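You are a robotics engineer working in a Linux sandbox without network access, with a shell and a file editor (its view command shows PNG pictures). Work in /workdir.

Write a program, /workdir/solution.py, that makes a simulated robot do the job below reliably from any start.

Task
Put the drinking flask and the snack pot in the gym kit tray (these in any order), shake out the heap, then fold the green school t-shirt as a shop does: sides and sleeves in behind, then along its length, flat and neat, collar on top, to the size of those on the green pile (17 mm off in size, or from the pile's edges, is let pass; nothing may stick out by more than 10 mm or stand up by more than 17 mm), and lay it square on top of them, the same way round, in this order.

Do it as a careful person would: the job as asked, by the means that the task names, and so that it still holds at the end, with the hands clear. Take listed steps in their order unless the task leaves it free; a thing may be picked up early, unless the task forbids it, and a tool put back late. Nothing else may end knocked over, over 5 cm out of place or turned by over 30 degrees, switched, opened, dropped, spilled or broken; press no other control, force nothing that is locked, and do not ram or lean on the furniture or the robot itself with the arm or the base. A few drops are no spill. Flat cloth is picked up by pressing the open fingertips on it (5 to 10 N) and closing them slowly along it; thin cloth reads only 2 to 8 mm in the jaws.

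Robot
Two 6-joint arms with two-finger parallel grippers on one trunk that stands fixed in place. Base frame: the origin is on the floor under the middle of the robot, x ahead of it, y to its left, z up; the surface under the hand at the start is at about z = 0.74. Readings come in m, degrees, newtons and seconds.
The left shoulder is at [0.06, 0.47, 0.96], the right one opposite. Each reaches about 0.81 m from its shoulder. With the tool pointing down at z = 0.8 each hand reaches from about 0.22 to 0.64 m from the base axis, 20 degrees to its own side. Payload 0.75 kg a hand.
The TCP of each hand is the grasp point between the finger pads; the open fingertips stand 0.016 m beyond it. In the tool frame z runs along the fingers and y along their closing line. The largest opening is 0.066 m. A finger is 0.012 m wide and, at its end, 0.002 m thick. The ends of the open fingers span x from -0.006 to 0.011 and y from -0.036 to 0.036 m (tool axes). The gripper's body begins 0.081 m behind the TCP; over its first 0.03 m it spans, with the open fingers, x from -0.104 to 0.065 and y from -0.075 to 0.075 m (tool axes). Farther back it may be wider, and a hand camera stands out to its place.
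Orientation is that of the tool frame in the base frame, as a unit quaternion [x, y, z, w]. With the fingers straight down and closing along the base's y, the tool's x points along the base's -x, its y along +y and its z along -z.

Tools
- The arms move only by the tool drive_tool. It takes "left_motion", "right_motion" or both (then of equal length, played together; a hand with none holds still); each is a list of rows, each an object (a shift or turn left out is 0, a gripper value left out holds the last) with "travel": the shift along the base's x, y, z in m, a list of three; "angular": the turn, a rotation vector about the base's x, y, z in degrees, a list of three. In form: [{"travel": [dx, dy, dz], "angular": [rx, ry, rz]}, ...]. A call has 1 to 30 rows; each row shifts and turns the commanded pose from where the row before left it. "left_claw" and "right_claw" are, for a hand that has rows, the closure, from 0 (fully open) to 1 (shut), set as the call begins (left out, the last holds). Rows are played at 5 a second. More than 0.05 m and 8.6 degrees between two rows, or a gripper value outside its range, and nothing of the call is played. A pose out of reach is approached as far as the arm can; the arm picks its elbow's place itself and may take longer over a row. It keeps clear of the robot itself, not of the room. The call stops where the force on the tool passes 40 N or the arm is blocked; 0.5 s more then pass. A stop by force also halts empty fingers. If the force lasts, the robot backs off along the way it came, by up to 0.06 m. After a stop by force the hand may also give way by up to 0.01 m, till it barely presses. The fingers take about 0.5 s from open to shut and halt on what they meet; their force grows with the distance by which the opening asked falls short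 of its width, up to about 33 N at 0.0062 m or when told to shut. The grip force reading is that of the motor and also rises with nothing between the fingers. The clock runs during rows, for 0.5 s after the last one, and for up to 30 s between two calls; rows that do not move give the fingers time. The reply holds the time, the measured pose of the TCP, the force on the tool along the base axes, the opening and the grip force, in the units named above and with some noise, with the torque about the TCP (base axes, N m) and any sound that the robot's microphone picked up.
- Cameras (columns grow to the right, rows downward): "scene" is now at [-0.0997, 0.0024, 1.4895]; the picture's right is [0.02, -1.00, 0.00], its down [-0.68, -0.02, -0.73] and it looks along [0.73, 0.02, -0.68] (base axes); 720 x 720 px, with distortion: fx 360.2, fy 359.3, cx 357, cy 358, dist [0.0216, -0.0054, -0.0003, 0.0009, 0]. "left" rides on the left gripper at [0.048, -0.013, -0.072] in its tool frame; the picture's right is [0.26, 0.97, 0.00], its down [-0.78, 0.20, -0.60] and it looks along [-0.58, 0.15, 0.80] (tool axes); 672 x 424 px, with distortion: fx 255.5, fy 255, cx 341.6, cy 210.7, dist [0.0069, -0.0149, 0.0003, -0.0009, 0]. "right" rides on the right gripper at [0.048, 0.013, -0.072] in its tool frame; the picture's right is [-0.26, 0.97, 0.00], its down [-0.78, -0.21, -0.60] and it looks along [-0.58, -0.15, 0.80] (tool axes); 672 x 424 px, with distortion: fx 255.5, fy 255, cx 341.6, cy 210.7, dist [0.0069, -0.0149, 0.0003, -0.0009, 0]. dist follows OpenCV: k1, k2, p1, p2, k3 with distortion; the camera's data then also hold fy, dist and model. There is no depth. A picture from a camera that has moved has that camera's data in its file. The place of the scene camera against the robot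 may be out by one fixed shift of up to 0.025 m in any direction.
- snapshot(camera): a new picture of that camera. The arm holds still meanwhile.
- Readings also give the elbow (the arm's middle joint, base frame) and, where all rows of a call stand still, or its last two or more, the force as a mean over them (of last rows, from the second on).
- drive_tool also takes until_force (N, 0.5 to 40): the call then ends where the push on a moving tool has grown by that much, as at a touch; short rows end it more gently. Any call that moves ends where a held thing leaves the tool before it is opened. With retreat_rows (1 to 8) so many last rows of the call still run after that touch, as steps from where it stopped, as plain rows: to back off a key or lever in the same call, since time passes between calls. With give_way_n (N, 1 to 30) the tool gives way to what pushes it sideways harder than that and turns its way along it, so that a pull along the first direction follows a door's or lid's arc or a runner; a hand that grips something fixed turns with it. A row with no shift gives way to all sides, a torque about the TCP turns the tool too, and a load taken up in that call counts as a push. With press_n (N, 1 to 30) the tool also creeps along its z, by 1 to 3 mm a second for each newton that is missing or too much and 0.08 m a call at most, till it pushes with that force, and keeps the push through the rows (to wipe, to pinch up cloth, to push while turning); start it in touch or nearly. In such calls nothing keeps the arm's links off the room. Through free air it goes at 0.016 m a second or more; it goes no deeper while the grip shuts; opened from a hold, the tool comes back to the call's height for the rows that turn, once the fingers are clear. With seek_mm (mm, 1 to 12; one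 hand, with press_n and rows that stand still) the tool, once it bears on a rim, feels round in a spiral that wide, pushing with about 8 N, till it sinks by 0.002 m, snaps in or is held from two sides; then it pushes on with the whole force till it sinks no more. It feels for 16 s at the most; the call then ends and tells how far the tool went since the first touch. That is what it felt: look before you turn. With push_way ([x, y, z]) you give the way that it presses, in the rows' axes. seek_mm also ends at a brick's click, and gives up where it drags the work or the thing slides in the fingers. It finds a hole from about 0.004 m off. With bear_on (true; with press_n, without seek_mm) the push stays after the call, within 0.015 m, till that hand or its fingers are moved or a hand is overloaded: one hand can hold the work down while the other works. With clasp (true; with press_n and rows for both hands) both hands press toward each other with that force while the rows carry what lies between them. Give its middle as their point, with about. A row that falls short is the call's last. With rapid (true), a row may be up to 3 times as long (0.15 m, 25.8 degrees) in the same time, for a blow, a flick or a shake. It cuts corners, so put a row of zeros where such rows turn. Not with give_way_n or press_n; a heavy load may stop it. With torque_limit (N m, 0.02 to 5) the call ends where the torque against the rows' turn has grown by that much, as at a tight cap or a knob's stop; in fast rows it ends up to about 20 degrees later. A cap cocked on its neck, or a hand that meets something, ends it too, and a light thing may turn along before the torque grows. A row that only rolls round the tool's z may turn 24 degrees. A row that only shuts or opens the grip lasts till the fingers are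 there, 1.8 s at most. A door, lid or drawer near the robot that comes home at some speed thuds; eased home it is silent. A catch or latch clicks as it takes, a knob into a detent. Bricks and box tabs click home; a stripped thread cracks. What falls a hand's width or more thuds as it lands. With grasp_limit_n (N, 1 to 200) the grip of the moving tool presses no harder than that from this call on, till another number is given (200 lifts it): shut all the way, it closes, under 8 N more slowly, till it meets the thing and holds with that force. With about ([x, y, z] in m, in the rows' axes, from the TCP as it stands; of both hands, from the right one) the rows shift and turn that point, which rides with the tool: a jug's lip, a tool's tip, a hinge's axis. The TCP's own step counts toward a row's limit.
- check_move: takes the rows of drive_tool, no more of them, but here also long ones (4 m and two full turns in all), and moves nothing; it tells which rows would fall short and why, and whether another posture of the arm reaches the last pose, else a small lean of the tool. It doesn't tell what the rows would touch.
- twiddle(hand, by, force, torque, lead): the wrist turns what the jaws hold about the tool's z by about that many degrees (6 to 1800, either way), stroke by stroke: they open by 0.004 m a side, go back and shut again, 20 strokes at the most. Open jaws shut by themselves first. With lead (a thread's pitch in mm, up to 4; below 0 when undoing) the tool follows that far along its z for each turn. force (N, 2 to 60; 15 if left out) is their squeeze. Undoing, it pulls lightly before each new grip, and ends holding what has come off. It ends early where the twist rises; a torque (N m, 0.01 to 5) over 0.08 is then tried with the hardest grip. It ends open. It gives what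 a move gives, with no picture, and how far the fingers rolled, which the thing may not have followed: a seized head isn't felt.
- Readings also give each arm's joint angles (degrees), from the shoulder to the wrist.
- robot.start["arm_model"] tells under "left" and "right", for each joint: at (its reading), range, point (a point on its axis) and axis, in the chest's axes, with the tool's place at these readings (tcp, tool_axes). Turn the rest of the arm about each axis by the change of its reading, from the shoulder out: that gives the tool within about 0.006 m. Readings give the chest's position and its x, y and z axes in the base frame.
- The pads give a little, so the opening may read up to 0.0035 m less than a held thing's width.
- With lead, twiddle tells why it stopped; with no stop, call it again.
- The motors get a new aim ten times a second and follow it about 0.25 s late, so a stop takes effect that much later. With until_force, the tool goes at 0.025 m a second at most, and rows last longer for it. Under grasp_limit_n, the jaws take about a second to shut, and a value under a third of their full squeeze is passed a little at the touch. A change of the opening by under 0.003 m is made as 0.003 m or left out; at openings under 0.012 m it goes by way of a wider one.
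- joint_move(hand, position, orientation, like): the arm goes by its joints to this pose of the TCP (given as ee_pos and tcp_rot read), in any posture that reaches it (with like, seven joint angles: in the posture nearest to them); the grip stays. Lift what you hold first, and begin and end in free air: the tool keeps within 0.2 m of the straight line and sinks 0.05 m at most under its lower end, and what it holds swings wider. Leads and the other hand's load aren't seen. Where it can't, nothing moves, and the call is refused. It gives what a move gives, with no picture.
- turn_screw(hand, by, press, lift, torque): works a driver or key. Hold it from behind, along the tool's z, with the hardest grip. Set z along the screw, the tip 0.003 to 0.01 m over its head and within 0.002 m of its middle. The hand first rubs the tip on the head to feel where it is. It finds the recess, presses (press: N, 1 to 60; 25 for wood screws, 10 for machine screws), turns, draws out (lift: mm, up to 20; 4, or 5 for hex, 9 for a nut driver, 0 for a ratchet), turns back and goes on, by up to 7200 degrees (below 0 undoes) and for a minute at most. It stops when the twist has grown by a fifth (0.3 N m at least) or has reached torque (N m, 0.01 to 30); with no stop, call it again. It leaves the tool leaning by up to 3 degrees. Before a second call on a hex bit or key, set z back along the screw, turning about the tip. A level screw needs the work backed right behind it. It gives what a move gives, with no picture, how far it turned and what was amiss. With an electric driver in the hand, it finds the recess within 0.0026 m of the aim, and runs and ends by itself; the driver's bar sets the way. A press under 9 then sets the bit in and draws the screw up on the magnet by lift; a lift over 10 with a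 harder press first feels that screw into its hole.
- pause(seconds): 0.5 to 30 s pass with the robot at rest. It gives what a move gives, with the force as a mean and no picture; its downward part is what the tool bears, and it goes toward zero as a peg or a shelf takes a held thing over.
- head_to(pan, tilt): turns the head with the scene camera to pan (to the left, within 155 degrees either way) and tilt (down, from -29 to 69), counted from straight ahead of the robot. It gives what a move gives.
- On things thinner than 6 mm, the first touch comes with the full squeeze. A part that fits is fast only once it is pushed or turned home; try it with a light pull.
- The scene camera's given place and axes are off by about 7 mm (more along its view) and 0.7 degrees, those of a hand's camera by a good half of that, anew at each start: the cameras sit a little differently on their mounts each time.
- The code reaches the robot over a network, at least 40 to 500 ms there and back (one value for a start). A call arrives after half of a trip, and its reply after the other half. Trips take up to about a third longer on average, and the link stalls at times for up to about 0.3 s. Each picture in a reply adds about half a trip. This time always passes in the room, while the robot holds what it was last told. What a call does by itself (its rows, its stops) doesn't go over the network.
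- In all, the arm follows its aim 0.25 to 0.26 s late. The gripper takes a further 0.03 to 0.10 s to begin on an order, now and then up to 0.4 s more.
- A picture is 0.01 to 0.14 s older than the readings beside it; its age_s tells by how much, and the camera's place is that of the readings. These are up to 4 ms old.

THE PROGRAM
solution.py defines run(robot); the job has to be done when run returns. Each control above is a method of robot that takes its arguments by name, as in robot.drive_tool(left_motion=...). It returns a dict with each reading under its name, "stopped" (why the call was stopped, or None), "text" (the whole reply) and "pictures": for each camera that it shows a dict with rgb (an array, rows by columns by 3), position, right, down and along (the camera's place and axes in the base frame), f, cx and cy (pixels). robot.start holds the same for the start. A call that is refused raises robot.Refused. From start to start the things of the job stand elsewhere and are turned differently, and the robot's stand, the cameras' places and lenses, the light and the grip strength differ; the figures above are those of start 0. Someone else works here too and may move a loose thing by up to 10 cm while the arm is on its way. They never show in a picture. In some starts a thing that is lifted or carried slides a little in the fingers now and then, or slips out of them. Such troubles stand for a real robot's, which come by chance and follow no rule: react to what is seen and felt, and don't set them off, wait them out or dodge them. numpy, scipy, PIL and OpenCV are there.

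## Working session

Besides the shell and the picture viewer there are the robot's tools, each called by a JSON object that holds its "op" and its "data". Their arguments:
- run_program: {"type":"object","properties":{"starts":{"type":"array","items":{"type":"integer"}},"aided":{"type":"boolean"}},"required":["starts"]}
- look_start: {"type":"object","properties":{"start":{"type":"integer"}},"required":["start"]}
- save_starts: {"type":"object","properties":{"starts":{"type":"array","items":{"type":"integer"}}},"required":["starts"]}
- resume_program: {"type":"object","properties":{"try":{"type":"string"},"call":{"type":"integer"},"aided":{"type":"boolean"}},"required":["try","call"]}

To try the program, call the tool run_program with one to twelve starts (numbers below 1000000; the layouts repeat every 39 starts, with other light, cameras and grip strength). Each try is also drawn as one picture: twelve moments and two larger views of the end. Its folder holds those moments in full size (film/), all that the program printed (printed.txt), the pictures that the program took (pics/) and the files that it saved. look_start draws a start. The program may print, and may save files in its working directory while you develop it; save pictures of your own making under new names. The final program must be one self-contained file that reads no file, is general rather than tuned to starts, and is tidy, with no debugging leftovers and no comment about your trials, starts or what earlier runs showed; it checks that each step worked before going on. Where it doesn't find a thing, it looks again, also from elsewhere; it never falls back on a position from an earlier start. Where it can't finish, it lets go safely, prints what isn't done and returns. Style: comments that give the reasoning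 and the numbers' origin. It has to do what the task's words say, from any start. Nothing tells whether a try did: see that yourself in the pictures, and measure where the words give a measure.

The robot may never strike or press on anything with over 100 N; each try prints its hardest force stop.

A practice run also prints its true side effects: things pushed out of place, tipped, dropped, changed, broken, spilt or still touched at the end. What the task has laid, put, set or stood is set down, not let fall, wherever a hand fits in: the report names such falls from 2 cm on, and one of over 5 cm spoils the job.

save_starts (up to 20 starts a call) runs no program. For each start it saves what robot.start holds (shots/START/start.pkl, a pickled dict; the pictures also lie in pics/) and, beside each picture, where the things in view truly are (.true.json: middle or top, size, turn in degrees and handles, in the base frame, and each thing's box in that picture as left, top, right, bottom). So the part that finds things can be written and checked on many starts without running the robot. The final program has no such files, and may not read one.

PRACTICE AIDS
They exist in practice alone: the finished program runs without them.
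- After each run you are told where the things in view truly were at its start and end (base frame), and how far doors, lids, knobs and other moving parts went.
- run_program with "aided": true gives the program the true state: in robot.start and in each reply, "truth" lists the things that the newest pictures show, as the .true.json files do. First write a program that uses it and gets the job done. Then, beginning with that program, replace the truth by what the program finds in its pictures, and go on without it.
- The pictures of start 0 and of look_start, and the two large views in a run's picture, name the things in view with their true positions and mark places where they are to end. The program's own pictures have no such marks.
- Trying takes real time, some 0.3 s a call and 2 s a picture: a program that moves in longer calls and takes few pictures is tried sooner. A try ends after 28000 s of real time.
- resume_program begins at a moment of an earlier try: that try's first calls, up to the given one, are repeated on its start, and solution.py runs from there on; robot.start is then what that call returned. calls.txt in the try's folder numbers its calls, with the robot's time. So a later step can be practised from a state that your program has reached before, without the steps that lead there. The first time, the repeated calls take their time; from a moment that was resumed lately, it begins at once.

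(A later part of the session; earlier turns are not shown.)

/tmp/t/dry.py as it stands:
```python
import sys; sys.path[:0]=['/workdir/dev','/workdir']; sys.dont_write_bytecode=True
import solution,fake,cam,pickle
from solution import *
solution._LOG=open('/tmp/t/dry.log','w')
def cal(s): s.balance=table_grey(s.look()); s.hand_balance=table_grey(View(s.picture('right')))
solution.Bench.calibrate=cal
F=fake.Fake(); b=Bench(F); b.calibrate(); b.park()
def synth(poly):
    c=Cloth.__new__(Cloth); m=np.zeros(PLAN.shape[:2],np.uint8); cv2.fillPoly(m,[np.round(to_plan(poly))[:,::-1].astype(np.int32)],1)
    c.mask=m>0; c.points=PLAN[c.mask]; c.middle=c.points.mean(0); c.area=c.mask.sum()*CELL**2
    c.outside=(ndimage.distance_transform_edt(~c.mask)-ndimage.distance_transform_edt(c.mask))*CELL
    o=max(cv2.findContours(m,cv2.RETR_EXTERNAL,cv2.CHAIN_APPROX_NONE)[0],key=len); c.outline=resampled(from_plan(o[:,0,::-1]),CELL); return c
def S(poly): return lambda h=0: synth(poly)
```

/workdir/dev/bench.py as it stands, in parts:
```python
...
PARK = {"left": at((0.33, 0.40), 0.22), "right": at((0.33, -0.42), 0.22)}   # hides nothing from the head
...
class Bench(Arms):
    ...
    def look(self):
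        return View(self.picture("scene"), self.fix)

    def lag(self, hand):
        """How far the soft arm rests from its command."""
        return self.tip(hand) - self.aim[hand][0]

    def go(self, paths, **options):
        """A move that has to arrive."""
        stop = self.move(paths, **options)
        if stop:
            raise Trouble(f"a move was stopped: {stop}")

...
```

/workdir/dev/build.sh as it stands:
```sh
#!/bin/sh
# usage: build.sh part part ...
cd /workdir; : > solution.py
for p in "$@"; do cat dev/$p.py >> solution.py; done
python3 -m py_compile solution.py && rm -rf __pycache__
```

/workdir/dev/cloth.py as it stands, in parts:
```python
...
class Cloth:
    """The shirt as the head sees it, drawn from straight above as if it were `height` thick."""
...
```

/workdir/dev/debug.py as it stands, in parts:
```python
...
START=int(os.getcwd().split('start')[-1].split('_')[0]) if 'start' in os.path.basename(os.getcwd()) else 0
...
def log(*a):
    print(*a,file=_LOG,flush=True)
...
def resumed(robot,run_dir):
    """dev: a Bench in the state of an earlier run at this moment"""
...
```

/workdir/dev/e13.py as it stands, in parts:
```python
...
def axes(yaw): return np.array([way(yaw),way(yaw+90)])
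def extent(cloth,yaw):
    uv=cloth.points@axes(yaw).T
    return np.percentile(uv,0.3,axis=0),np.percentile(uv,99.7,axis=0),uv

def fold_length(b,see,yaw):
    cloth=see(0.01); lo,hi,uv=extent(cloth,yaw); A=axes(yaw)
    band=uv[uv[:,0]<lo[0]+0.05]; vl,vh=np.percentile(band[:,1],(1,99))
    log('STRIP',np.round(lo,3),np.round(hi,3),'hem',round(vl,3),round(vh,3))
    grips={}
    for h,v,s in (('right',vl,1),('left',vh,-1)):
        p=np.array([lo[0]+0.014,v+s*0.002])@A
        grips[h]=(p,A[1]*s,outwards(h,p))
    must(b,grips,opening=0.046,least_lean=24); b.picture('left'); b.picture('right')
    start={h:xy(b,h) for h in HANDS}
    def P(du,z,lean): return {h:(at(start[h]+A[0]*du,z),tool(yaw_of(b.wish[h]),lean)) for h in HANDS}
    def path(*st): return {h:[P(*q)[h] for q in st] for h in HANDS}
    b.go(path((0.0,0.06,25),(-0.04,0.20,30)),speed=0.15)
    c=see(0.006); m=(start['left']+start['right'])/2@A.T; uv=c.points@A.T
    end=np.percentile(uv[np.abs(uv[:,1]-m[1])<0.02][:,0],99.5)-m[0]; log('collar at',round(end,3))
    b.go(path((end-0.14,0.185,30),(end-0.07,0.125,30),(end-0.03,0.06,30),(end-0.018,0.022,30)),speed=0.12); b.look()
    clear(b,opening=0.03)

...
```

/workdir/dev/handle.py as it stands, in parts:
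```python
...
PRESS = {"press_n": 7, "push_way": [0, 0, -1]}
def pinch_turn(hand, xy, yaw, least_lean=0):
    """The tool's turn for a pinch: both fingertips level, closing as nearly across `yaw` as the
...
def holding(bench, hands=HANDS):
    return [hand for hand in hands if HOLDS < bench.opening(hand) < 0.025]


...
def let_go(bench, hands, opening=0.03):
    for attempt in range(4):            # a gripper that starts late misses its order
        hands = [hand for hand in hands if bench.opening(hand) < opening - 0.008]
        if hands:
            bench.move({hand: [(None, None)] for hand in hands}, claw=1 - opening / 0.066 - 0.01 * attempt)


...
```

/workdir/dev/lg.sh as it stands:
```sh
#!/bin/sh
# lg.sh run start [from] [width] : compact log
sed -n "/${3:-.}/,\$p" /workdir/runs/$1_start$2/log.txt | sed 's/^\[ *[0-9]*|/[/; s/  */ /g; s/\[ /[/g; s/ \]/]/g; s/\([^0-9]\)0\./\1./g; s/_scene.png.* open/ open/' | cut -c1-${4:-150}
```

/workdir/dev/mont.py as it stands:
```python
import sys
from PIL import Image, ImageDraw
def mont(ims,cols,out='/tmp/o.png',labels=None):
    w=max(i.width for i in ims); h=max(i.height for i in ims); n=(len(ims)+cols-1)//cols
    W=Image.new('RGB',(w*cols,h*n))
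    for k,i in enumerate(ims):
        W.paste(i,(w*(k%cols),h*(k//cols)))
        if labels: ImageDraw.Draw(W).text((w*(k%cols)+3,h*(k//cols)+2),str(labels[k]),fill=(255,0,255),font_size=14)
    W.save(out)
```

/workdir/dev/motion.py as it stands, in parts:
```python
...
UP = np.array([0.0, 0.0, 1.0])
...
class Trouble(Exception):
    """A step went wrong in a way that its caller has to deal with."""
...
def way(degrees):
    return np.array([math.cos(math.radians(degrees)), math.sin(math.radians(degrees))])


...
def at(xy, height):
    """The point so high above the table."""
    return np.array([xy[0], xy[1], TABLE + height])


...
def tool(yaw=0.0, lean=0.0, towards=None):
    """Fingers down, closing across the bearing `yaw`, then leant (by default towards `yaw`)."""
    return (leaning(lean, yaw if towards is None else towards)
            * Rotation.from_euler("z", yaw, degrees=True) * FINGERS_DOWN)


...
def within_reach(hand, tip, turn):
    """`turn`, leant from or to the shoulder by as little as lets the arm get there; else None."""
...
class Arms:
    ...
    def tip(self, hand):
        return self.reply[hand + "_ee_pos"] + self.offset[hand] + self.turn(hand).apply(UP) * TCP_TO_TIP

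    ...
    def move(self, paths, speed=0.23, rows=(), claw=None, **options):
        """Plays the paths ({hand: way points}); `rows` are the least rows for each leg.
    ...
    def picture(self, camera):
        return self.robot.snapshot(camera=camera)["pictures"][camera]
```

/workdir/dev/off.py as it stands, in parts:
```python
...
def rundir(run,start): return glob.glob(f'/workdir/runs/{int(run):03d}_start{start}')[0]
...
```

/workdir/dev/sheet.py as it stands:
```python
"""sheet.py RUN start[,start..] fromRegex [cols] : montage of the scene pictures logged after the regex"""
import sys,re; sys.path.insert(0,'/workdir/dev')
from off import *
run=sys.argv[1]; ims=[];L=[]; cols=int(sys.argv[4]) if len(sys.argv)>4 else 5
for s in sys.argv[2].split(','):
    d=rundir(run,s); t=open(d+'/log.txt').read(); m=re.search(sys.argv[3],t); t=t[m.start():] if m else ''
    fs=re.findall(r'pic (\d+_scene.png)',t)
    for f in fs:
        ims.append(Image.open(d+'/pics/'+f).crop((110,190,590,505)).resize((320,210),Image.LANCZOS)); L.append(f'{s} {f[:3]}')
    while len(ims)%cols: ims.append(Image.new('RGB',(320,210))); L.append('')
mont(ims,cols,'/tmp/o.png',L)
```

View /tmp/p.png

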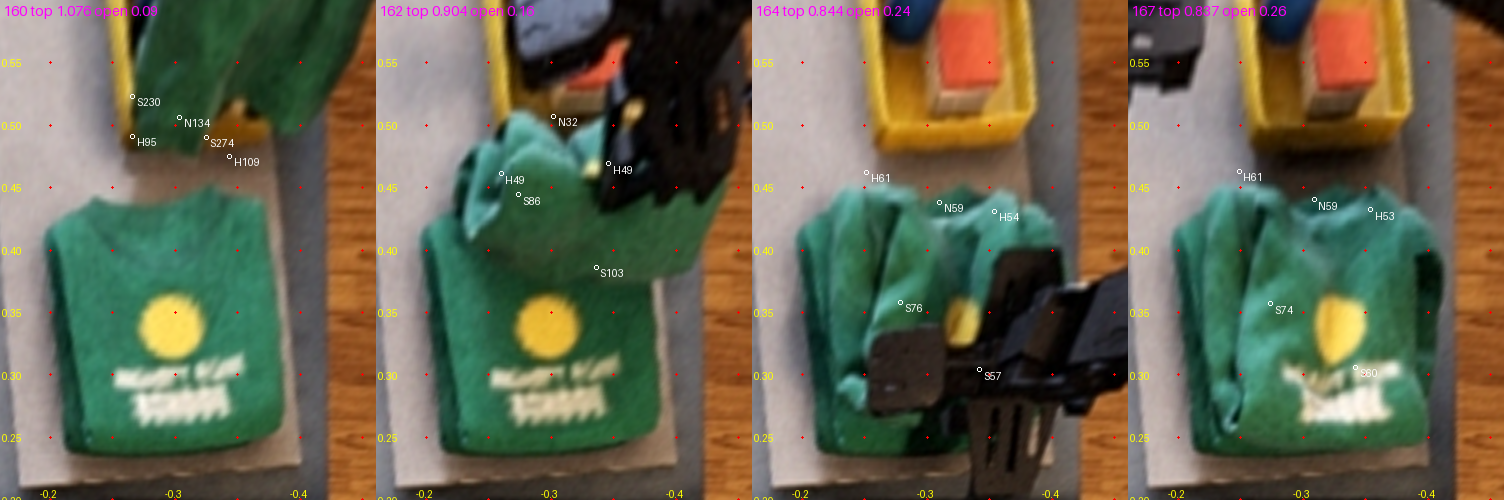

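View /workdir/runs/019_start43/film.png

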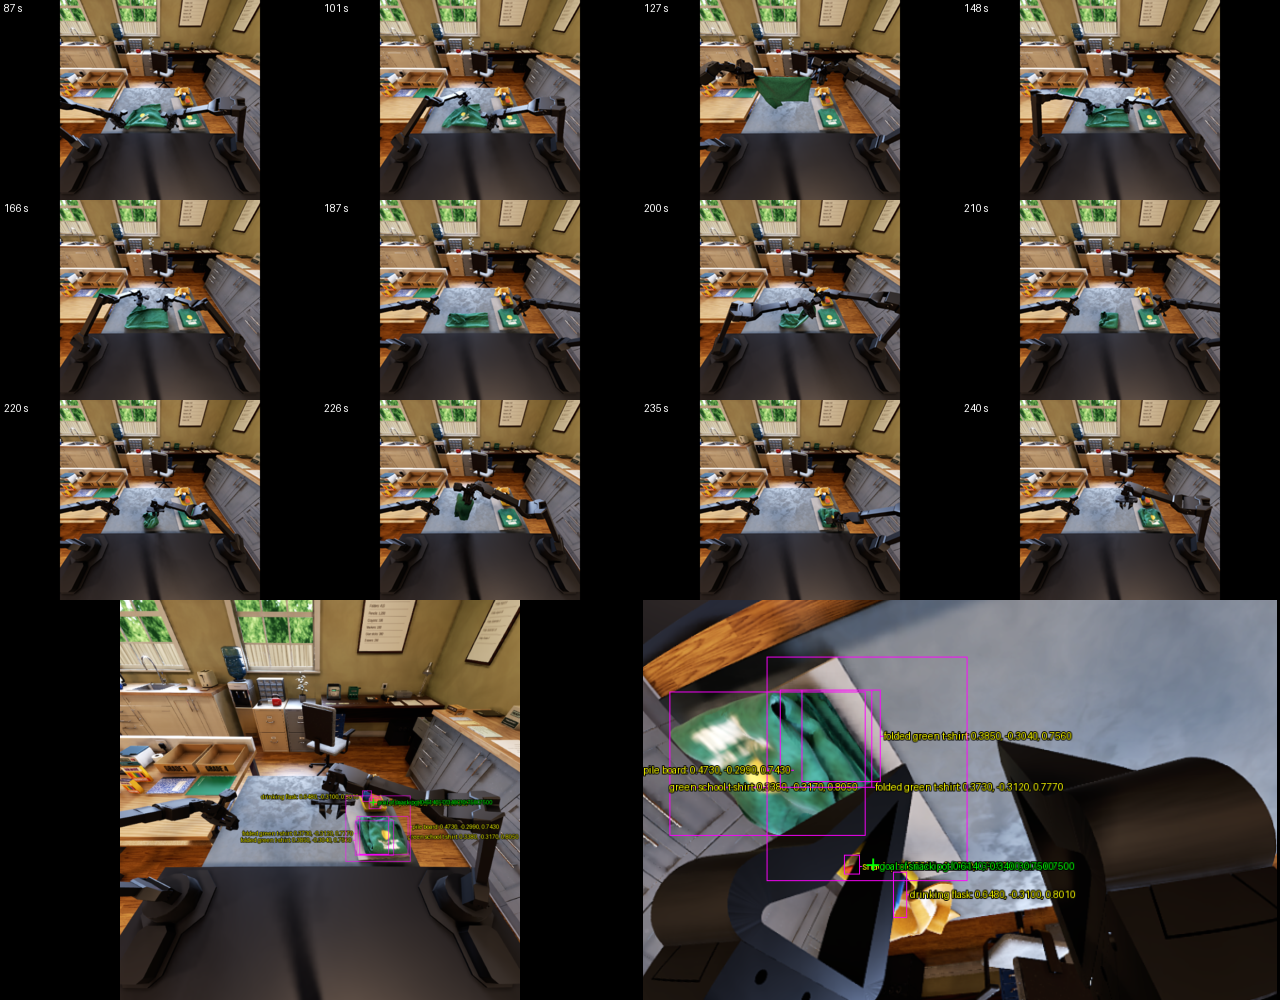

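```bash
cd /workdir; python3 - <<'E'
s=open('dev/e13.py').read()
head=s[:s.index('def fold_length')]
open('dev/e14.py','w').write(head+'''
def nudge(b,h,spot,shift,yaw):
    turn=pinch_turn(h,spot,yaw)
    b.go({h:[(at(spot,0.1),turn),(at(spot,0.04),None)]},claw=0)
    b.move({h:[(at(spot,0.012)-b.lag(h),None)]},speed=0.06)
    b.move({h:[(None,None)]},rows=[4],press_n=3,push_way=[0,0,-1])
    b.move({h:[(b.aim[h][0]+np.r_[shift,0],None)]},speed=0.06)
    b.go({h:[(b.aim[h][0]+UP*0.09,None),(PARK[h],tool())]})

def fold_length(b,see,yaw):
    cloth=see(0.01); lo,hi,uv=extent(cloth,yaw); A=axes(yaw); h='left'
    band=uv[uv[:,0]<lo[0]+0.05]; v=np.percentile(band[:,1],(1,99)).mean()
    log('STRIP',np.round(lo,3),np.round(hi,3),'hem',round(v,3))
    spot=np.array([lo[0]+0.012,v])@A; turn=within_reach(h,at(spot,-0.01),tool(yaw-90))
    b.go({h:[(at(spot,0.1),turn),(at(spot,0.03),None)]},claw=1-0.036/0.066)
    b.move({h:[(at(spot,0.008)-b.lag(h),None)]},speed=0.06)
    b.move({h:[(None,None)]},rows=[5],**PRESS)
    b.move({h:[(None,None)]},claw=1); b.picture(h)
    if not holding(b,[h]): raise Trouble('missed hem')
    b.aim[h]=(np.r_[b.aim[h][0][:2],b.tip(h)[2]-0.008],b.aim[h][1])
    def P(du,z,lean): return (at(spot+A[0]*du,z),tool(yaw-90,lean,yaw+180))
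    b.go({h:[P(0.03,0.075,0),P(0.10,0.13,5),P(0.17,0.14,15)]},speed=0.14); b.look(); b.picture('right')
    run=hi[0]-lo[0]-0.036-0.026
    b.go({h:[P(0.25,0.10,35),P(run-0.04,0.055,50),P(run,0.024,55)]},speed=0.12); b.look()
    let_go(b,[h],0.022)
    back=b.aim[h][0]-b.turn(h).apply(UP)*0.06
    b.go({h:[(back,None),(back+UP*0.08,None),(PARK[h],tool())]},speed=0.15)

def carry(b,see,yaw,pile):
    cloth=see(0.014); lo,hi,uv=extent(cloth,yaw); A=axes(yaw); h='right'
    band=uv[uv[:,0]<lo[0]+0.06]; v=np.percentile(band[:,1],(1,99)).mean()
    log('PACKET',np.round(lo,3),np.round(hi,3),np.round(hi-lo,3))
    nose=np.array([np.percentile(uv[np.abs(uv[:,1]-v)<0.02][:,0],0.5),v])@A; g=yaw-90; turn=tool(g,42,yaw)
    c=turn.apply((0,1,0)); c*=np.sign(c[2]); o=0.06
    def low(du,z,o): return at(nose+A[0]*du,z)+c*o/2
    b.go({h:[(low(-0.05,0.1,o),turn),(low(-0.02,0.02,o),None)],'left':[(at((0.52,0.2),0.1),tool(-150,20))]},claw=1-o/0.066)
    b.move({h:[(low(-0.015,0.004,o)-b.lag(h),None)]},speed=0.06)
    b.move({h:[(None,None)]},rows=[4],press_n=3,push_way=[0,0,-1]); b.picture(h)
    b.aim[h]=(np.r_[b.aim[h][0][:2],b.tip(h)[2]-0.004],b.aim[h][1])
    b.move({h:[(b.aim[h][0]+np.r_[A[0]*0.025,0],None)]},speed=0.05); b.picture(h)
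    for w in (0.04,0.02,0):
        b.move({h:[(b.aim[h][0]-c*(0.01 if w else 0.006),None)]},claw=1-w/0.066)
    b.picture(h); b.look()
    if not holding(b,[h]): raise Trouble('missed crease')
    b.go({h:[(at(nose-A[0]*0.01,0.10),None),(at(nose-A[0]*0.07,0.22),tool(g,25,yaw)),(at((0.40,-0.03),0.32),tool(g))],'left':[(at((0.40,0.3),0.15),tool(-90,30))]},speed=0.15); b.look(); b.picture('left')
    e=pile[2]+90
    def P(a,up,lean=0): return at(pile[:2]+way(pile[2])*a,0.048+up),tool(e,lean,pile[2])
    b.go({h:[P(0.135,0.26)],'left':[(at((0.38,0.0),0.10),tool(-90,35))]},speed=0.15); b.look(); b.picture('left')
    b.go({h:[P(0.125,0.17),P(0.075,0.14,10)]},speed=0.1); b.picture('left')
    b.go({h:[P(0.015,0.10,20)]},speed=0.1); b.picture('left')
    b.go({h:[P(-0.045,0.055,28),P(-0.088,0.016,30)]},speed=0.1); b.look(); b.picture('left')
    let_go(b,[h],0.03); b.picture('left')
    back=b.aim[h][0]-b.turn(h).apply(UP)*0.07
    b.go({h:[(back,None),(back+UP*0.06,None),(PARK[h]+(-0.03,-0.13,0.03),tool())]},speed=0.15); b.look(); b.picture('left')

@guarded
def run(robot):
    b=resumed(robot,'018_start43'); pile=np.array([0.373,-0.312,6.0])
    def see(h=0.005): return Cloth(b.look(),b.balance,pile,h)
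    nudge(b,'left',np.array([0.35,0.285]),(0,0.06),-90)
    fold_length(b,see,90.5); carry(b,see,90.5,pile)
''')
E
dev/build.sh motion camera things bench stow cloth handle debug e14
cat > /tmp/t/d14.py <<'E'
exec(open('/tmp/t/dry.py').read())
polys=[[(.268,-.04),(.435,-.04),(.435,.38),(.268,.38)],[(.268,.16),(.435,.16),(.435,.38),(.268,.38)]]
def see(h=0): return synth(np.array(polys.pop(0)))
nudge(b,'left',np.array([0.35,0.285]),(0,0.06),-90)
fold_length(b,see,90.5); carry(b,see,90.5,np.array([.368,-.308,4.8]))
E
cd /tmp/t && python3 d14.py; cut -c1-150 dry.log | grep -v pic
```

```text
[   0|  2.6] park         L [0.33 0.4  0.96] e=[0 0 0] l=0 F=[0 0 1] w=66.0 R [ 0.33 -0.42  0.96] e=[0 0 0] l=0 F=[0 0 0] w=66.0 
[   0|  6.0] nudge        L [0.35  0.285 0.78 ] e=[0 0 0] l=0 F=[0 0 1] w=66.0 
[   0|  7.4] nudge        L [0.35  0.285 0.752] e=[0 0 0] l=0 F=[0 0 1] w=66.0 
[   0|  9.0] nudge        L [0.35  0.285 0.752] e=[0 0 0] l=0 F=[0 0 1] w=66.0 
[   0| 10.8] nudge        L [0.35  0.345 0.752] e=[0 0 0] l=0 F=[0 0 1] w=66.0 
[   0| 14.2] nudge        L [0.33 0.4  0.96] e=[0 0 0] l=0 F=[0 0 1] w=66.0 
STRIP [-0.043 -0.436] [ 0.377 -0.269] hem -0.351
[   0| 17.4] fold_length  L [ 0.351 -0.028  0.77 ] e=[0 0 0] l=0 F=[0 0 1] w=36.0 
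[   0| 18.6] fold_length  L [ 0.351 -0.028  0.748] e=[0 0 0] l=0 F=[0 0 1] w=36.0 
[   0| 20.4] fold_length  L [ 0.351 -0.028  0.748] e=[0 0 0] l=0 F=[0 0 1] w=36.0 
[   0| 21.4] fold_length  L [ 0.351 -0.028  0.748] e=[0 0 0] l=0 F=[0 0 1] w=3.0 
[   0| 24.2] fold_length  L [0.35  0.142 0.888] e=[0 0 8] l=15 F=[0 0 1] w=3.0 
[   0| 27.2] fold_length  L [0.348 0.33  0.772] e=[0 0 8] l=55 F=[0 0 1] w=3.0 
[   0| 28.2] let_go       L [0.348 0.33  0.772] e=[0 0 8] l=55 F=[0 0 1] w=22.0 
[   0| 31.4] fold_length  L [0.33  0.4   0.968] e=[0 0 8] l=0 F=[0 0 1] w=22.0 
PACKET [ 0.157 -0.437] [ 0.377 -0.27 ] [0.22  0.167]
[   0| 36.2] carry        R [0.351 0.162 0.78 ] e=[0 0 0] l=42 F=[0 0 0] w=60.0 L [0.52  0.2   0.848] e=[0 0 8] l=20 F=[0 0 1] w=60.0 
[   0| 37.4] carry        R [0.351 0.167 0.764] e=[0 0 0] l=42 F=[0 0 0] w=60.0 
[   0| 39.0] carry        R [0.351 0.167 0.764] e=[0 0 0] l=42 F=[0 0 0] w=60.0 
[   0| 40.4] carry        R [0.351 0.192 0.764] e=[0 0 4] l=47 F=[0 0 0] w=60.0 
[   0| 41.4] carry        R [0.351 0.185 0.757] e=[0 0 4] l=45 F=[0 0 0] w=40.0 
[   0| 42.4] carry        R [0.351 0.177 0.751] e=[0 0 4] l=43 F=[0 0 0] w=20.0 
[   0| 43.4] carry        R [0.351 0.173 0.747] e=[0 0 4] l=42 F=[0 0 0] w=3.0 
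[   0| 48.0] carry        R [ 0.4   -0.03   1.064] e=[0 0 4] l=15 F=[0 0 0] w=3.0 L [0.4   0.3   0.898] e=[0 0 8] l=30 F=[0 0 1] w=60.0 
[   0| 51.4] carry        R [ 0.503 -0.297  1.052] e=[0 0 4] l=0 F=[0 0 0] w=3.0 L [ 0.38  -0.     0.848] e=[0 0 8] l=35 F=[0 0 1] w=60.0 
[   0| 53.8] carry        R [ 0.443 -0.302  0.932] e=[0 0 4] l=10 F=[0 0 0] w=3.0 
[   0| 55.4] carry        R [ 0.383 -0.307  0.892] e=[0 0 4] l=20 F=[0 0 0] w=3.0 
[   0| 57.6] carry        R [ 0.28  -0.315  0.808] e=[0 0 4] l=27 F=[0 0 0] w=3.0 
[   0| 58.6] let_go       R [ 0.28  -0.315  0.808] e=[0 0 4] l=27 F=[0 0 0] w=30.0 
[   0| 62.8] carry        R [ 0.3   -0.55   0.994] e=[0 0 4] l=0 F=[0 0 0] w=30.0 
```

{"op": "resume_program", "data": {"try": "018_start43", "call": 101, "aided": true}}

```text
start 43: the program ran to its end; ended at 249 s after 48 calls; force stops 1, the hardest at 40 N; side effects: none; picture: runs/020_start43/film.png
truly, at the start (base frame, m): drinking flask middle [0.646, -0.21, 0.797], turned -85.0 degrees; gym tray top [0.614, -0.34, 0.75], turned -85.0 degrees; snack pot middle [0.558, -0.217, 0.762], turned -85.0 degrees; green school t-shirt middle [0.463, 0.159, 0.772], its own corners (two of the hem, then the upper outer ends) [[0.384, 0.155, 0.741], [0.456, 0.163, 0.741], [0.512, 0.061, 0.741], [0.408, 0.236, 0.741]], the middle of its top edge [0.547, 0.137, 0.745], 20% lying open; folded green t-shirt middle [0.373, -0.312, 0.777], turned -84.0 degrees; folded green t-shirt middle [0.385, -0.304, 0.756], turned -87.0 degrees; pile board middle [0.473, -0.299, 0.743], turned -85.0 degrees; gym kit tray middle [0.614, -0.34, 0.761], turned -85.0 degrees
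truly, at the end (base frame, m): drinking flask middle [0.648, -0.31, 0.801], turned -85.0 degrees; gym tray top [0.614, -0.34, 0.75], turned -85.0 degrees; snack pot middle [0.598, -0.351, 0.766], turned -85.0 degrees; green school t-shirt middle [0.426, -0.303, 0.807], its own corners (two of the hem, then the upper outer ends) [[0.354, -0.288, 0.796], [0.417, -0.295, 0.804], [0.507, -0.276, 0.75], [0.489, -0.277, 0.766]], the middle of its top edge [0.533, -0.28, 0.767], 23% lying open; folded green t-shirt middle [0.385, -0.304, 0.756], turned -87.0 degrees; folded green t-shirt middle [0.373, -0.312, 0.777], turned -84.0 degrees; pile board middle [0.473, -0.299, 0.743], turned -85.0 degrees; gym kit tray middle [0.614, -0.34, 0.761], turned -85.0 degrees
```

```bash
cd /workdir; dev/lg.sh 020 43 . 170 | grep -v '_left\|_right'; cat > /tmp/t/all.py <<'E'
"""all.py RUN START [from_no] [to_no] [cols]: every picture of a run, scene ones cropped"""
import sys,re,os; sys.path.insert(0,'/workdir/dev')
from off import *
d=rundir(sys.argv[1],sys.argv[2]); a=[int(x) for x in sys.argv[3:]]+[0,9999,4][len(sys.argv)-3:]
ims=[];L=[]
for f in re.findall(r'pic (\d+_\w+.png)',open(d+'/log.txt').read()):
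    if not a[0]<=int(f[:3])<=a[1]: continue
    im=Image.open(d+'/pics/'+f)
    ims.append((im.crop((160,270,580,535)) if 'scene' in f else im).resize((400,252),Image.LANCZOS)); L.append(f[:5])
mont(ims,a[2],'/tmp/o.png',L)
E
python3 /tmp/t/all.py 020 43
```

```text
resume at 187.7 ['arm_model', 'chest axes', 'chest position', 'clock']
[190.4] nudge L [.349 .284 .786] e=[-1 -1 6] l=1 F=[0 -1 3] w=66.0
[191.6] nudge L [.35 .284 .752] e=[-1 -2 6] l=1 F=[1 -1 4] w=66.0
[193.0] nudge L [.349 .284 .746] e=[-2 -2 0] l=1 F=[1 0 3] w=66.0
[194.6] nudge L [.349 .341 .743] e=[-2 -5 -2] l=2 F=[5 -5 0] w=66.0
[197.8] nudge L [.327 .397 .953] e=[-3 -3 -7] l=1 F=[1 -1 -5] w=66.0
 pic 136 open .48 top .772
STRIP [-.047 -.432] [.375 -.262] hem -.349
[201.1] fold_length L [.347 -.034 .767] e=[-2 -2 -3] l=0 F=[0 -1 3] w=36.0
[202.1] fold_length L [.348 -.033 .748] e=[-3 -2 -3] l=1 F=[1 -1 4] w=36.0
[203.8] fold_length L [.349 -.034 .741] e=[-2 -3 -9] l=1 F=[-4 6 11] w=36.2
[204.8] fold_length L [.352 -.034 .741] e=[1 -3 -10] l=1 F=[-6 11 9] w=2.2
[207.8] fold_length L [.346 .136 .873] e=[-2 -2 -7] l=15 F=[7 -7 -2] w=1.9
 pic 143 open .37 top .885
[210.9] fold_length L [.343 .324 .769] e=[-3 -4 5] l=56 F=[-4 -1 5] w=1.9
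 pic 146 open .25 top .817
[212.9] let_go L [.343 .324 .768] e=[-3 -4 4] l=56 F=[-1 0 1] w=22.1
[215.9] fold_length L [.326 .396 .958] e=[-4 -4 -2] l=2 F=[0 0 -5] w=22.1
 pic 149 open .25 top .816
PACKET [.135 -.438] [.359 -.263] [.225 .174]
[220.8] carry R [.348 .133 .775] e=[-1 -5 -5] l=41 F=[-6 -11 4] w=60.5 L [.517 .199 .839] e=[-3 -1 -1] l=21 F=[-15 7 -1] w=60.0
[221.9] carry R [.35 .144 .766] e=[0 -5 -3] l=42 F=[-8 -12 4] w=60.5
[223.3] carry R [.351 .145 .76] e=[0 -4 -9] l=42 F=[-8 -13 8] w=60.2
[224.7] carry R [.357 .154 .76] e=[0 0 0] l=42 F=[9 12 -1] w=59.8 stopped in row 3 (right hand): the force on the tool passed its limit at 40 N (the readings are from aft
[226.1] carry R [.354 .149 .753] e=[-3 2 0] l=42 F=[9 15 -3] w=38.9
[227.5] carry R [.352 .142 .746] e=[-4 2 0] l=42 F=[5 10 -2] w=19.2
[228.8] carry R [.352 .138 .744] e=[-4 3 1] l=42 F=[2 6 0] w=3.4
 pic 161 open .26 top .8
[233.3] carry R [.403 -.022 1.052] e=[3 8 -8] l=14 F=[2 2 -4] w=3.1 L [.397 .298 .89] e=[-3 -2 0] l=30 F=[9 -1 -2] w=60.0
 pic 163 open .11 top 1.067
[236.9] carry R [.513 -.293 1.048] e=[6 5 0] l=3 F=[16 6 4] w=3.1 L [.375 .001 .843] e=[-5 1 3] l=34 F=[-5 6 2] w=60.0
 pic 166 open .11 top 1.059
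[239.4] carry R [.449 -.301 .931] e=[2 4 3] l=7 F=[10 4 0] w=3.1
[241.0] carry R [.389 -.308 .896] e=[1 3 8] l=17 F=[8 4 -1] w=3.1
[243.2] carry R [.289 -.316 .822] e=[4 5 18] l=25 F=[1 0 2] w=3.1
 pic 173 open .22 top .848
[244.5] let_go R [.288 -.318 .821] e=[2 3 17] l=25 F=[0 -1 2] w=30.0
[248.7] carry R [.3 -.545 1.001] e=[0 5 11] l=1 F=[-4 1 -4] w=30.0
 pic 178 open .23 top .851
```

View /tmp/o.png

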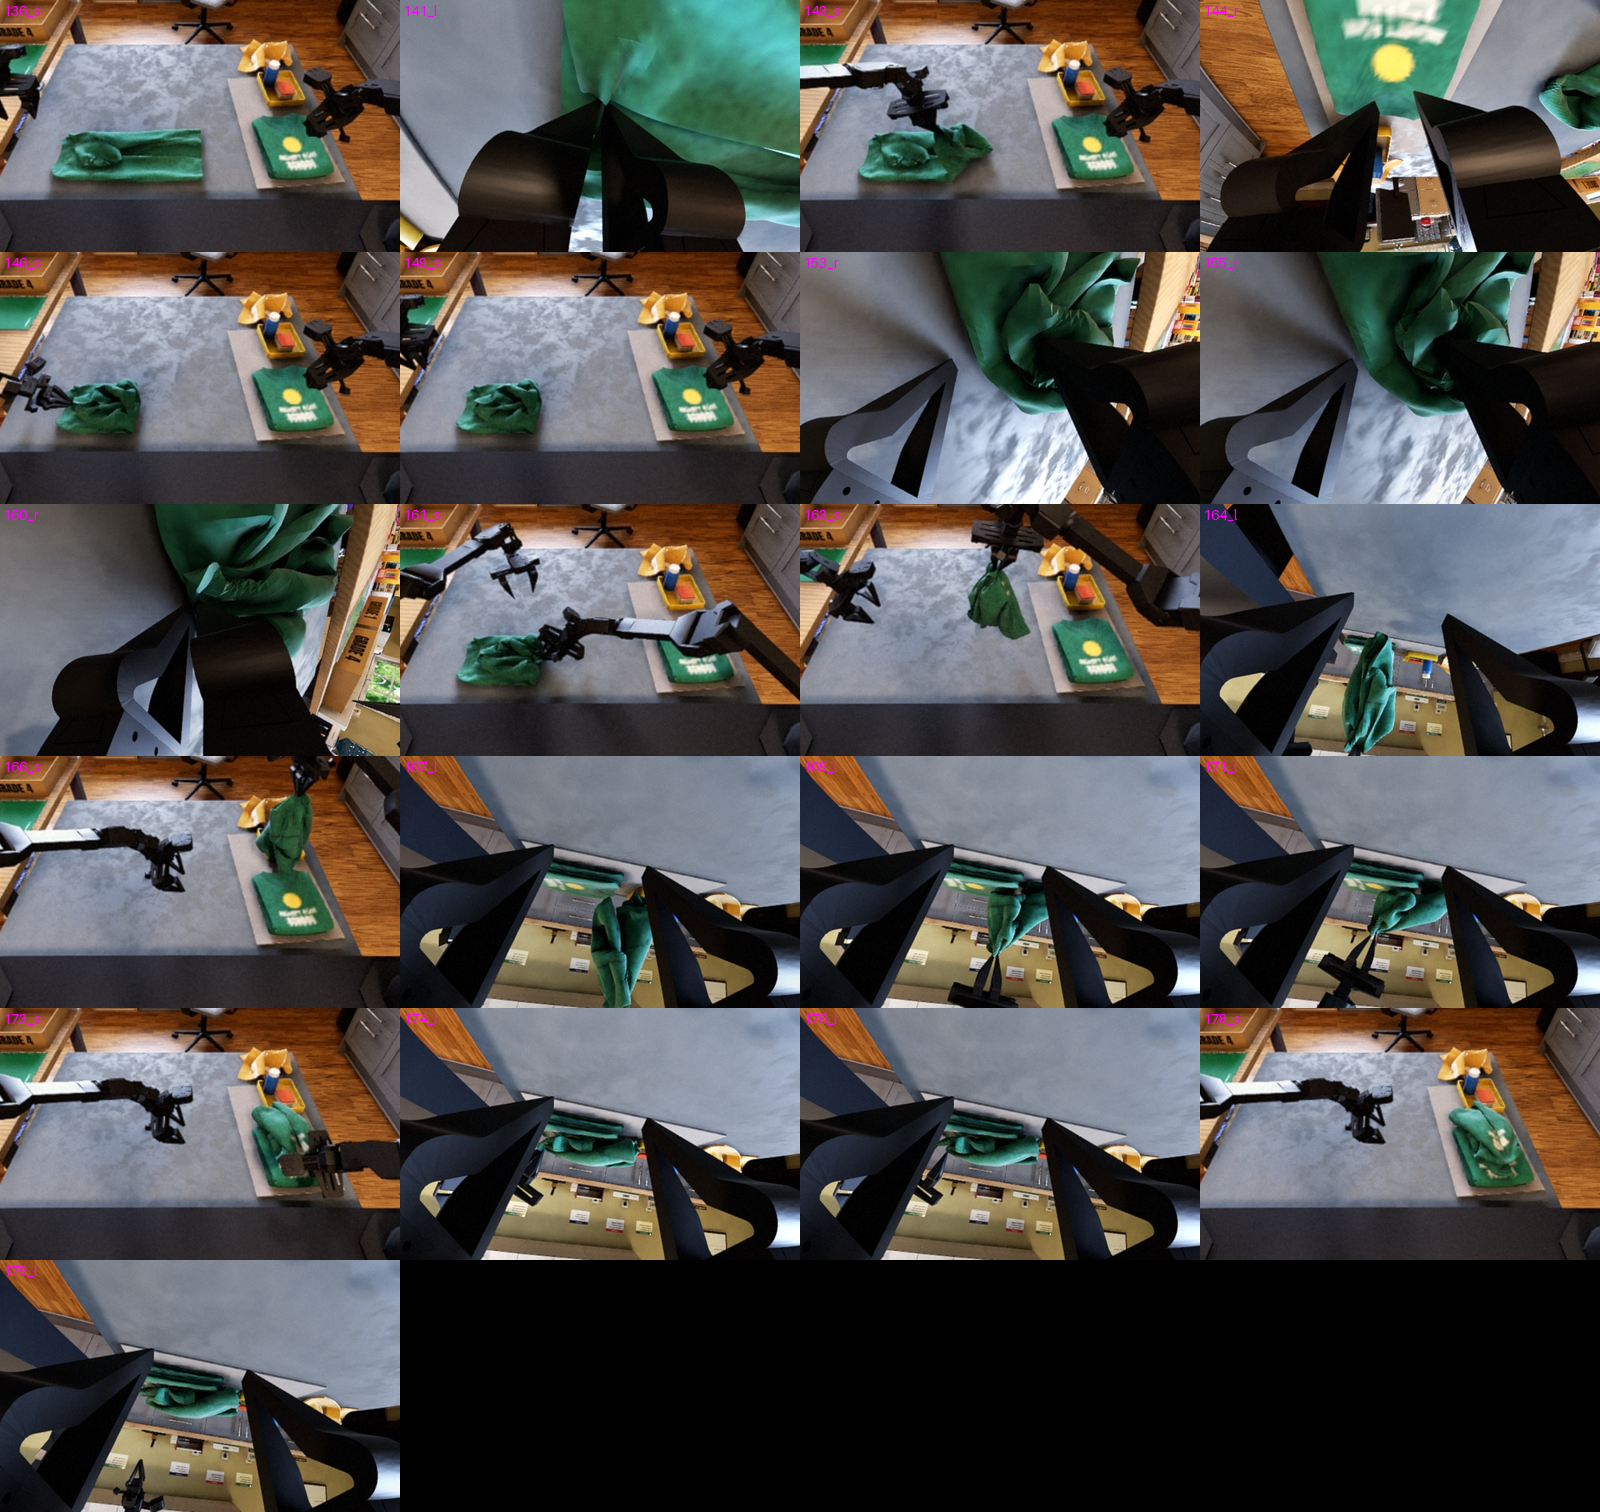

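```bash
cd /workdir; sed -n '/^@guarded/,$p' dev/e12.py; dev/lg.sh 018 43 . 150 | grep -v '_left\|_right' | head -48; python3 dev/sheet.py 018 43 . 4
```

```text
@guarded
def run(robot):
    b=resumed(robot,'015_start43'); pile=pickle.load(open('/workdir/runs/015_start43/pile.pkl','rb')); pickle.dump(pile,open('pile.pkl','wb'))
    def see(h=0.005): return Cloth(b.look(),b.balance,pile,h)
    c=see(); pose,misfit=c.pose_beyond(xy(b,'left'),xy(b,'right')); log('found',round(misfit,4),np.round(pose,3))
    let_go(b,['left'])
    p=c.nearest(on_shirt(pose,(0.40,-LINE))); d=unit(xy(b,'right')-p)
    must(b,{'left':(p,d,bearing(d))},opening=0.04)
    for k in range(3):
        faces=lay_by_line(b); held={h:xy(b,h) for h in HANDS}
        clear(b,opening=0.026)
        c,pose=flat_pose(b,see,held)
        if faces and k: break
        must(b,line_grips(c,pose),opening=0.04)
    second_side(b,see,c,pose); see(); b.picture('left'); b.picture('right')
resume at 87.6 ['arm_model', 'chest axes', 'chest position', 'clock']
 pic 069 open .67 top .778
found .0037 [1.7200e-01 -1.4000e-02 3.8288e+01]
[89.5] let_go L [.259 .336 .766] e=[-1 -1 6] l=3 F=[-1 0 1] w=30.5
[92.7] pinch L [.534 .153 .773] e=[-1 1 3] l=1 F=[1 0 3] w=40.3
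[94.0] pinch L [.533 .154 .743] e=[-4 3 -2] l=0 F=[-13 8 3] w=40.3
[95.6] pinch L [.536 .152 .742] e=[-1 1 -4] l=1 F=[-7 4 10] w=39.8
[101.2] pinch L [.537 .151 .741] e=[0 0 -4] l=1 F=[-4 4 9] w=3.8
span .394
yaws {'left': np.float64(77.56597538247689), 'right': np.float64(107.3237225477867)}
[104.5] lay_by_line L [.423 .304 1.193] e=[3 -5 -7] l=52 F=[2 0 -5] w=3.6 R [.419 -.084 1.196] e=[-1 1 -4] l=52 F=[-6 -4 -5] w=3.1
[105.9] shake L [.421 .307 1.199] e=[1 -2 -1] l=53 F=[-4 2 -7] w=3.6 R [.418 -.083 1.193] e=[-2 2 -7] l=52 F=[-4 -3 -6] w=2.9
 pic 079 open .17 top 1.213
sun cells 293
[109.3] lay_by_line L [.272 .303 .757] e=[2 -1 7] l=2 F=[2 0 4] w=3.6 R [.271 -.08 .756] e=[1 0 6] l=1 F=[0 1 5] w=2.9
[110.7] let_go L [.271 .303 .757] e=[1 -1 7] l=2 F=[0 0 -1] w=25.4 R [.271 -.08 .755] e=[1 0 5] l=1 F=[-1 -3 1] w=25.9
[114.4] clear L [.325 .36 .888] e=[-5 0 -2] l=16 F=[2 0 -4] w=25.4 R [.329 -.319 .891] e=[-1 1 1] l=17 F=[8 4 -2] w=25.9
 pic 084 open .8 top .764
FLAT [4.05000e-01 -6.40000e-02 1.01588e+02] bad .03 .016 sun 0 area .1158
[118.7] pinch R [.489 -.036 .768] e=[-3 -3 -2] l=14 F=[-12 -10 3] w=39.8 L [.415 .334 .777] e=[-2 -1 7] l=2 F=[1 0 4] w=39.6
[119.9] pinch R [.494 -.032 .751] e=[-1 -2 0] l=15 F=[2 1 3] w=39.8 L [.416 .334 .746] e=[-3 -1 6] l=2 F=[0 0 4] w=39.6
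[121.5] pinch R [.496 -.03 .744] e=[1 0 -6] l=15 F=[-4 -5 10] w=39.6 L [.418 .333 .741] e=[-1 -2 1] l=1 F=[-4 0 12] w=39.4
[123.6] pinch R [.498 -.029 .744] e=[3 1 -6] l=15 F=[-13 -10 10] w=3.1 L [.418 .333 .741] e=[0 -2 1] l=1 F=[0 1 11] w=3.4
span .383
yaws {'left': np.float64(-93.17306712146502), 'right': np.float64(86.95959833650053)}
[126.7] lay_by_line L [.423 .295 1.191] e=[3 -3 -9] l=50 F=[2 -1 -4] w=3.4 R [.424 -.081 1.184] e=[4 4 -16] l=52 F=[4 4 -2] w=3.1
[128.1] shake L [.42 .296 1.198] e=[0 -2 -2] l=51 F=[-4 3 -6] w=3.4 R [.42 -.084 1.194] e=[0 1 -6] l=53 F=[-6 -6 -6] w=3.1
 pic 093 open .13 top 1.215
sun cells 0
[131.5] lay_by_line L [.271 .291 .756] e=[1 -2 6] l=1 F=[1 0 4] w=3.1 R [.271 -.081 .753] e=[1 -1 3] l=1 F=[1 2 3] w=3.1
[132.9] let_go L [.27 .291 .756] e=[0 -2 6] l=1 F=[-1 0 0] w=26.2 R [.271 -.081 .753] e=[1 -1 3] l=1 F=[-2 -4 0] w=26.2
[135.8] clear L [.328 .357 .892] e=[-2 -3 2] l=17 F=[7 -2 -1] w=26.2 R [.33 -.319 .89] e=[0 1 0] l=17 F=[8 4 -2] w=26.2
 pic 098 open .73 top .765
FLAT [.346 -.097 92.198] bad .05 .017 sun 0 area .1064
[139.9] pinch R [.436 -.084 .772] e=[0 -2 2] l=1 F=[1 1 3] w=40.1 L [.42 .296 .776] e=[-2 -1 6] l=2 F=[1 -1 3] w=40.3
[141.2] pinch R [.437 -.084 .747] e=[0 -3 2] l=1 F=[-1 -1 4] w=40.1 L [.421 .296 .746] e=[-3 -1 4] l=2 F=[-1 1 4] w=40.3
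[142.8] pinch R [.438 -.082 .742] e=[2 -1 -4] l=1 F=[-7 -8 13] w=39.8 L [.422 .295 .741] e=[-1 -2 -1] l=2 F=[-4 4 13] w=39.8
[148.4] pinch R [.441 -.079 .741] e=[4 1 -4] l=1 F=[-2 -2 11] w=4.1 L [.424 .295 .741] e=[0 -2 -1] l=1 F=[0 0 11] w=4.3
span .387
yaws {'left': np.float64(-88.17885938654901), 'right': np.float64(91.29939356096824)}
[151.2] lay_by_line L [.422 .297 1.19] e=[2 -4 -10] l=50 F=[1 -1 -3] w=3.8 R [.423 -.081 1.181] e=[3 4 -19] l=51 F=[3 4 -2] w=3.8
[152.6] shake L [.419 .299 1.197] e=[-1 -3 -3] l=51 F=[-4 0 -5] w=3.8 R [.418 -.082 1.196] e=[-2 3 -4] l=53 F=[-6 -6 -6] w=3.8
 pic 106 open .16 top 1.213
sun cells 321
[156.0] lay_by_line L [.27 .294 .756] e=[0 -2 6] l=1 F=[2 -1 4] w=3.8 R [.272 -.08 .754] e=[2 0 4] l=1 F=[0 1 3] w=3.8
[157.9] let_go L [.269 .295 .756] e=[-1 -2 6] l=1 F=[-1 0 -2] w=25.9 R [.272 -.08 .753] e=[2 0 3] l=1 F=[-1 -1 -2] w=25.9
[160.7] clear L [.326 .358 .89] e=[-4 -2 0] l=17 F=[5 -2 0] w=25.9 R [.329 -.318 .891] e=[-1 2 1] l=17 F=[6 4 0] w=25.9
 pic 110 open .73 top .766
```

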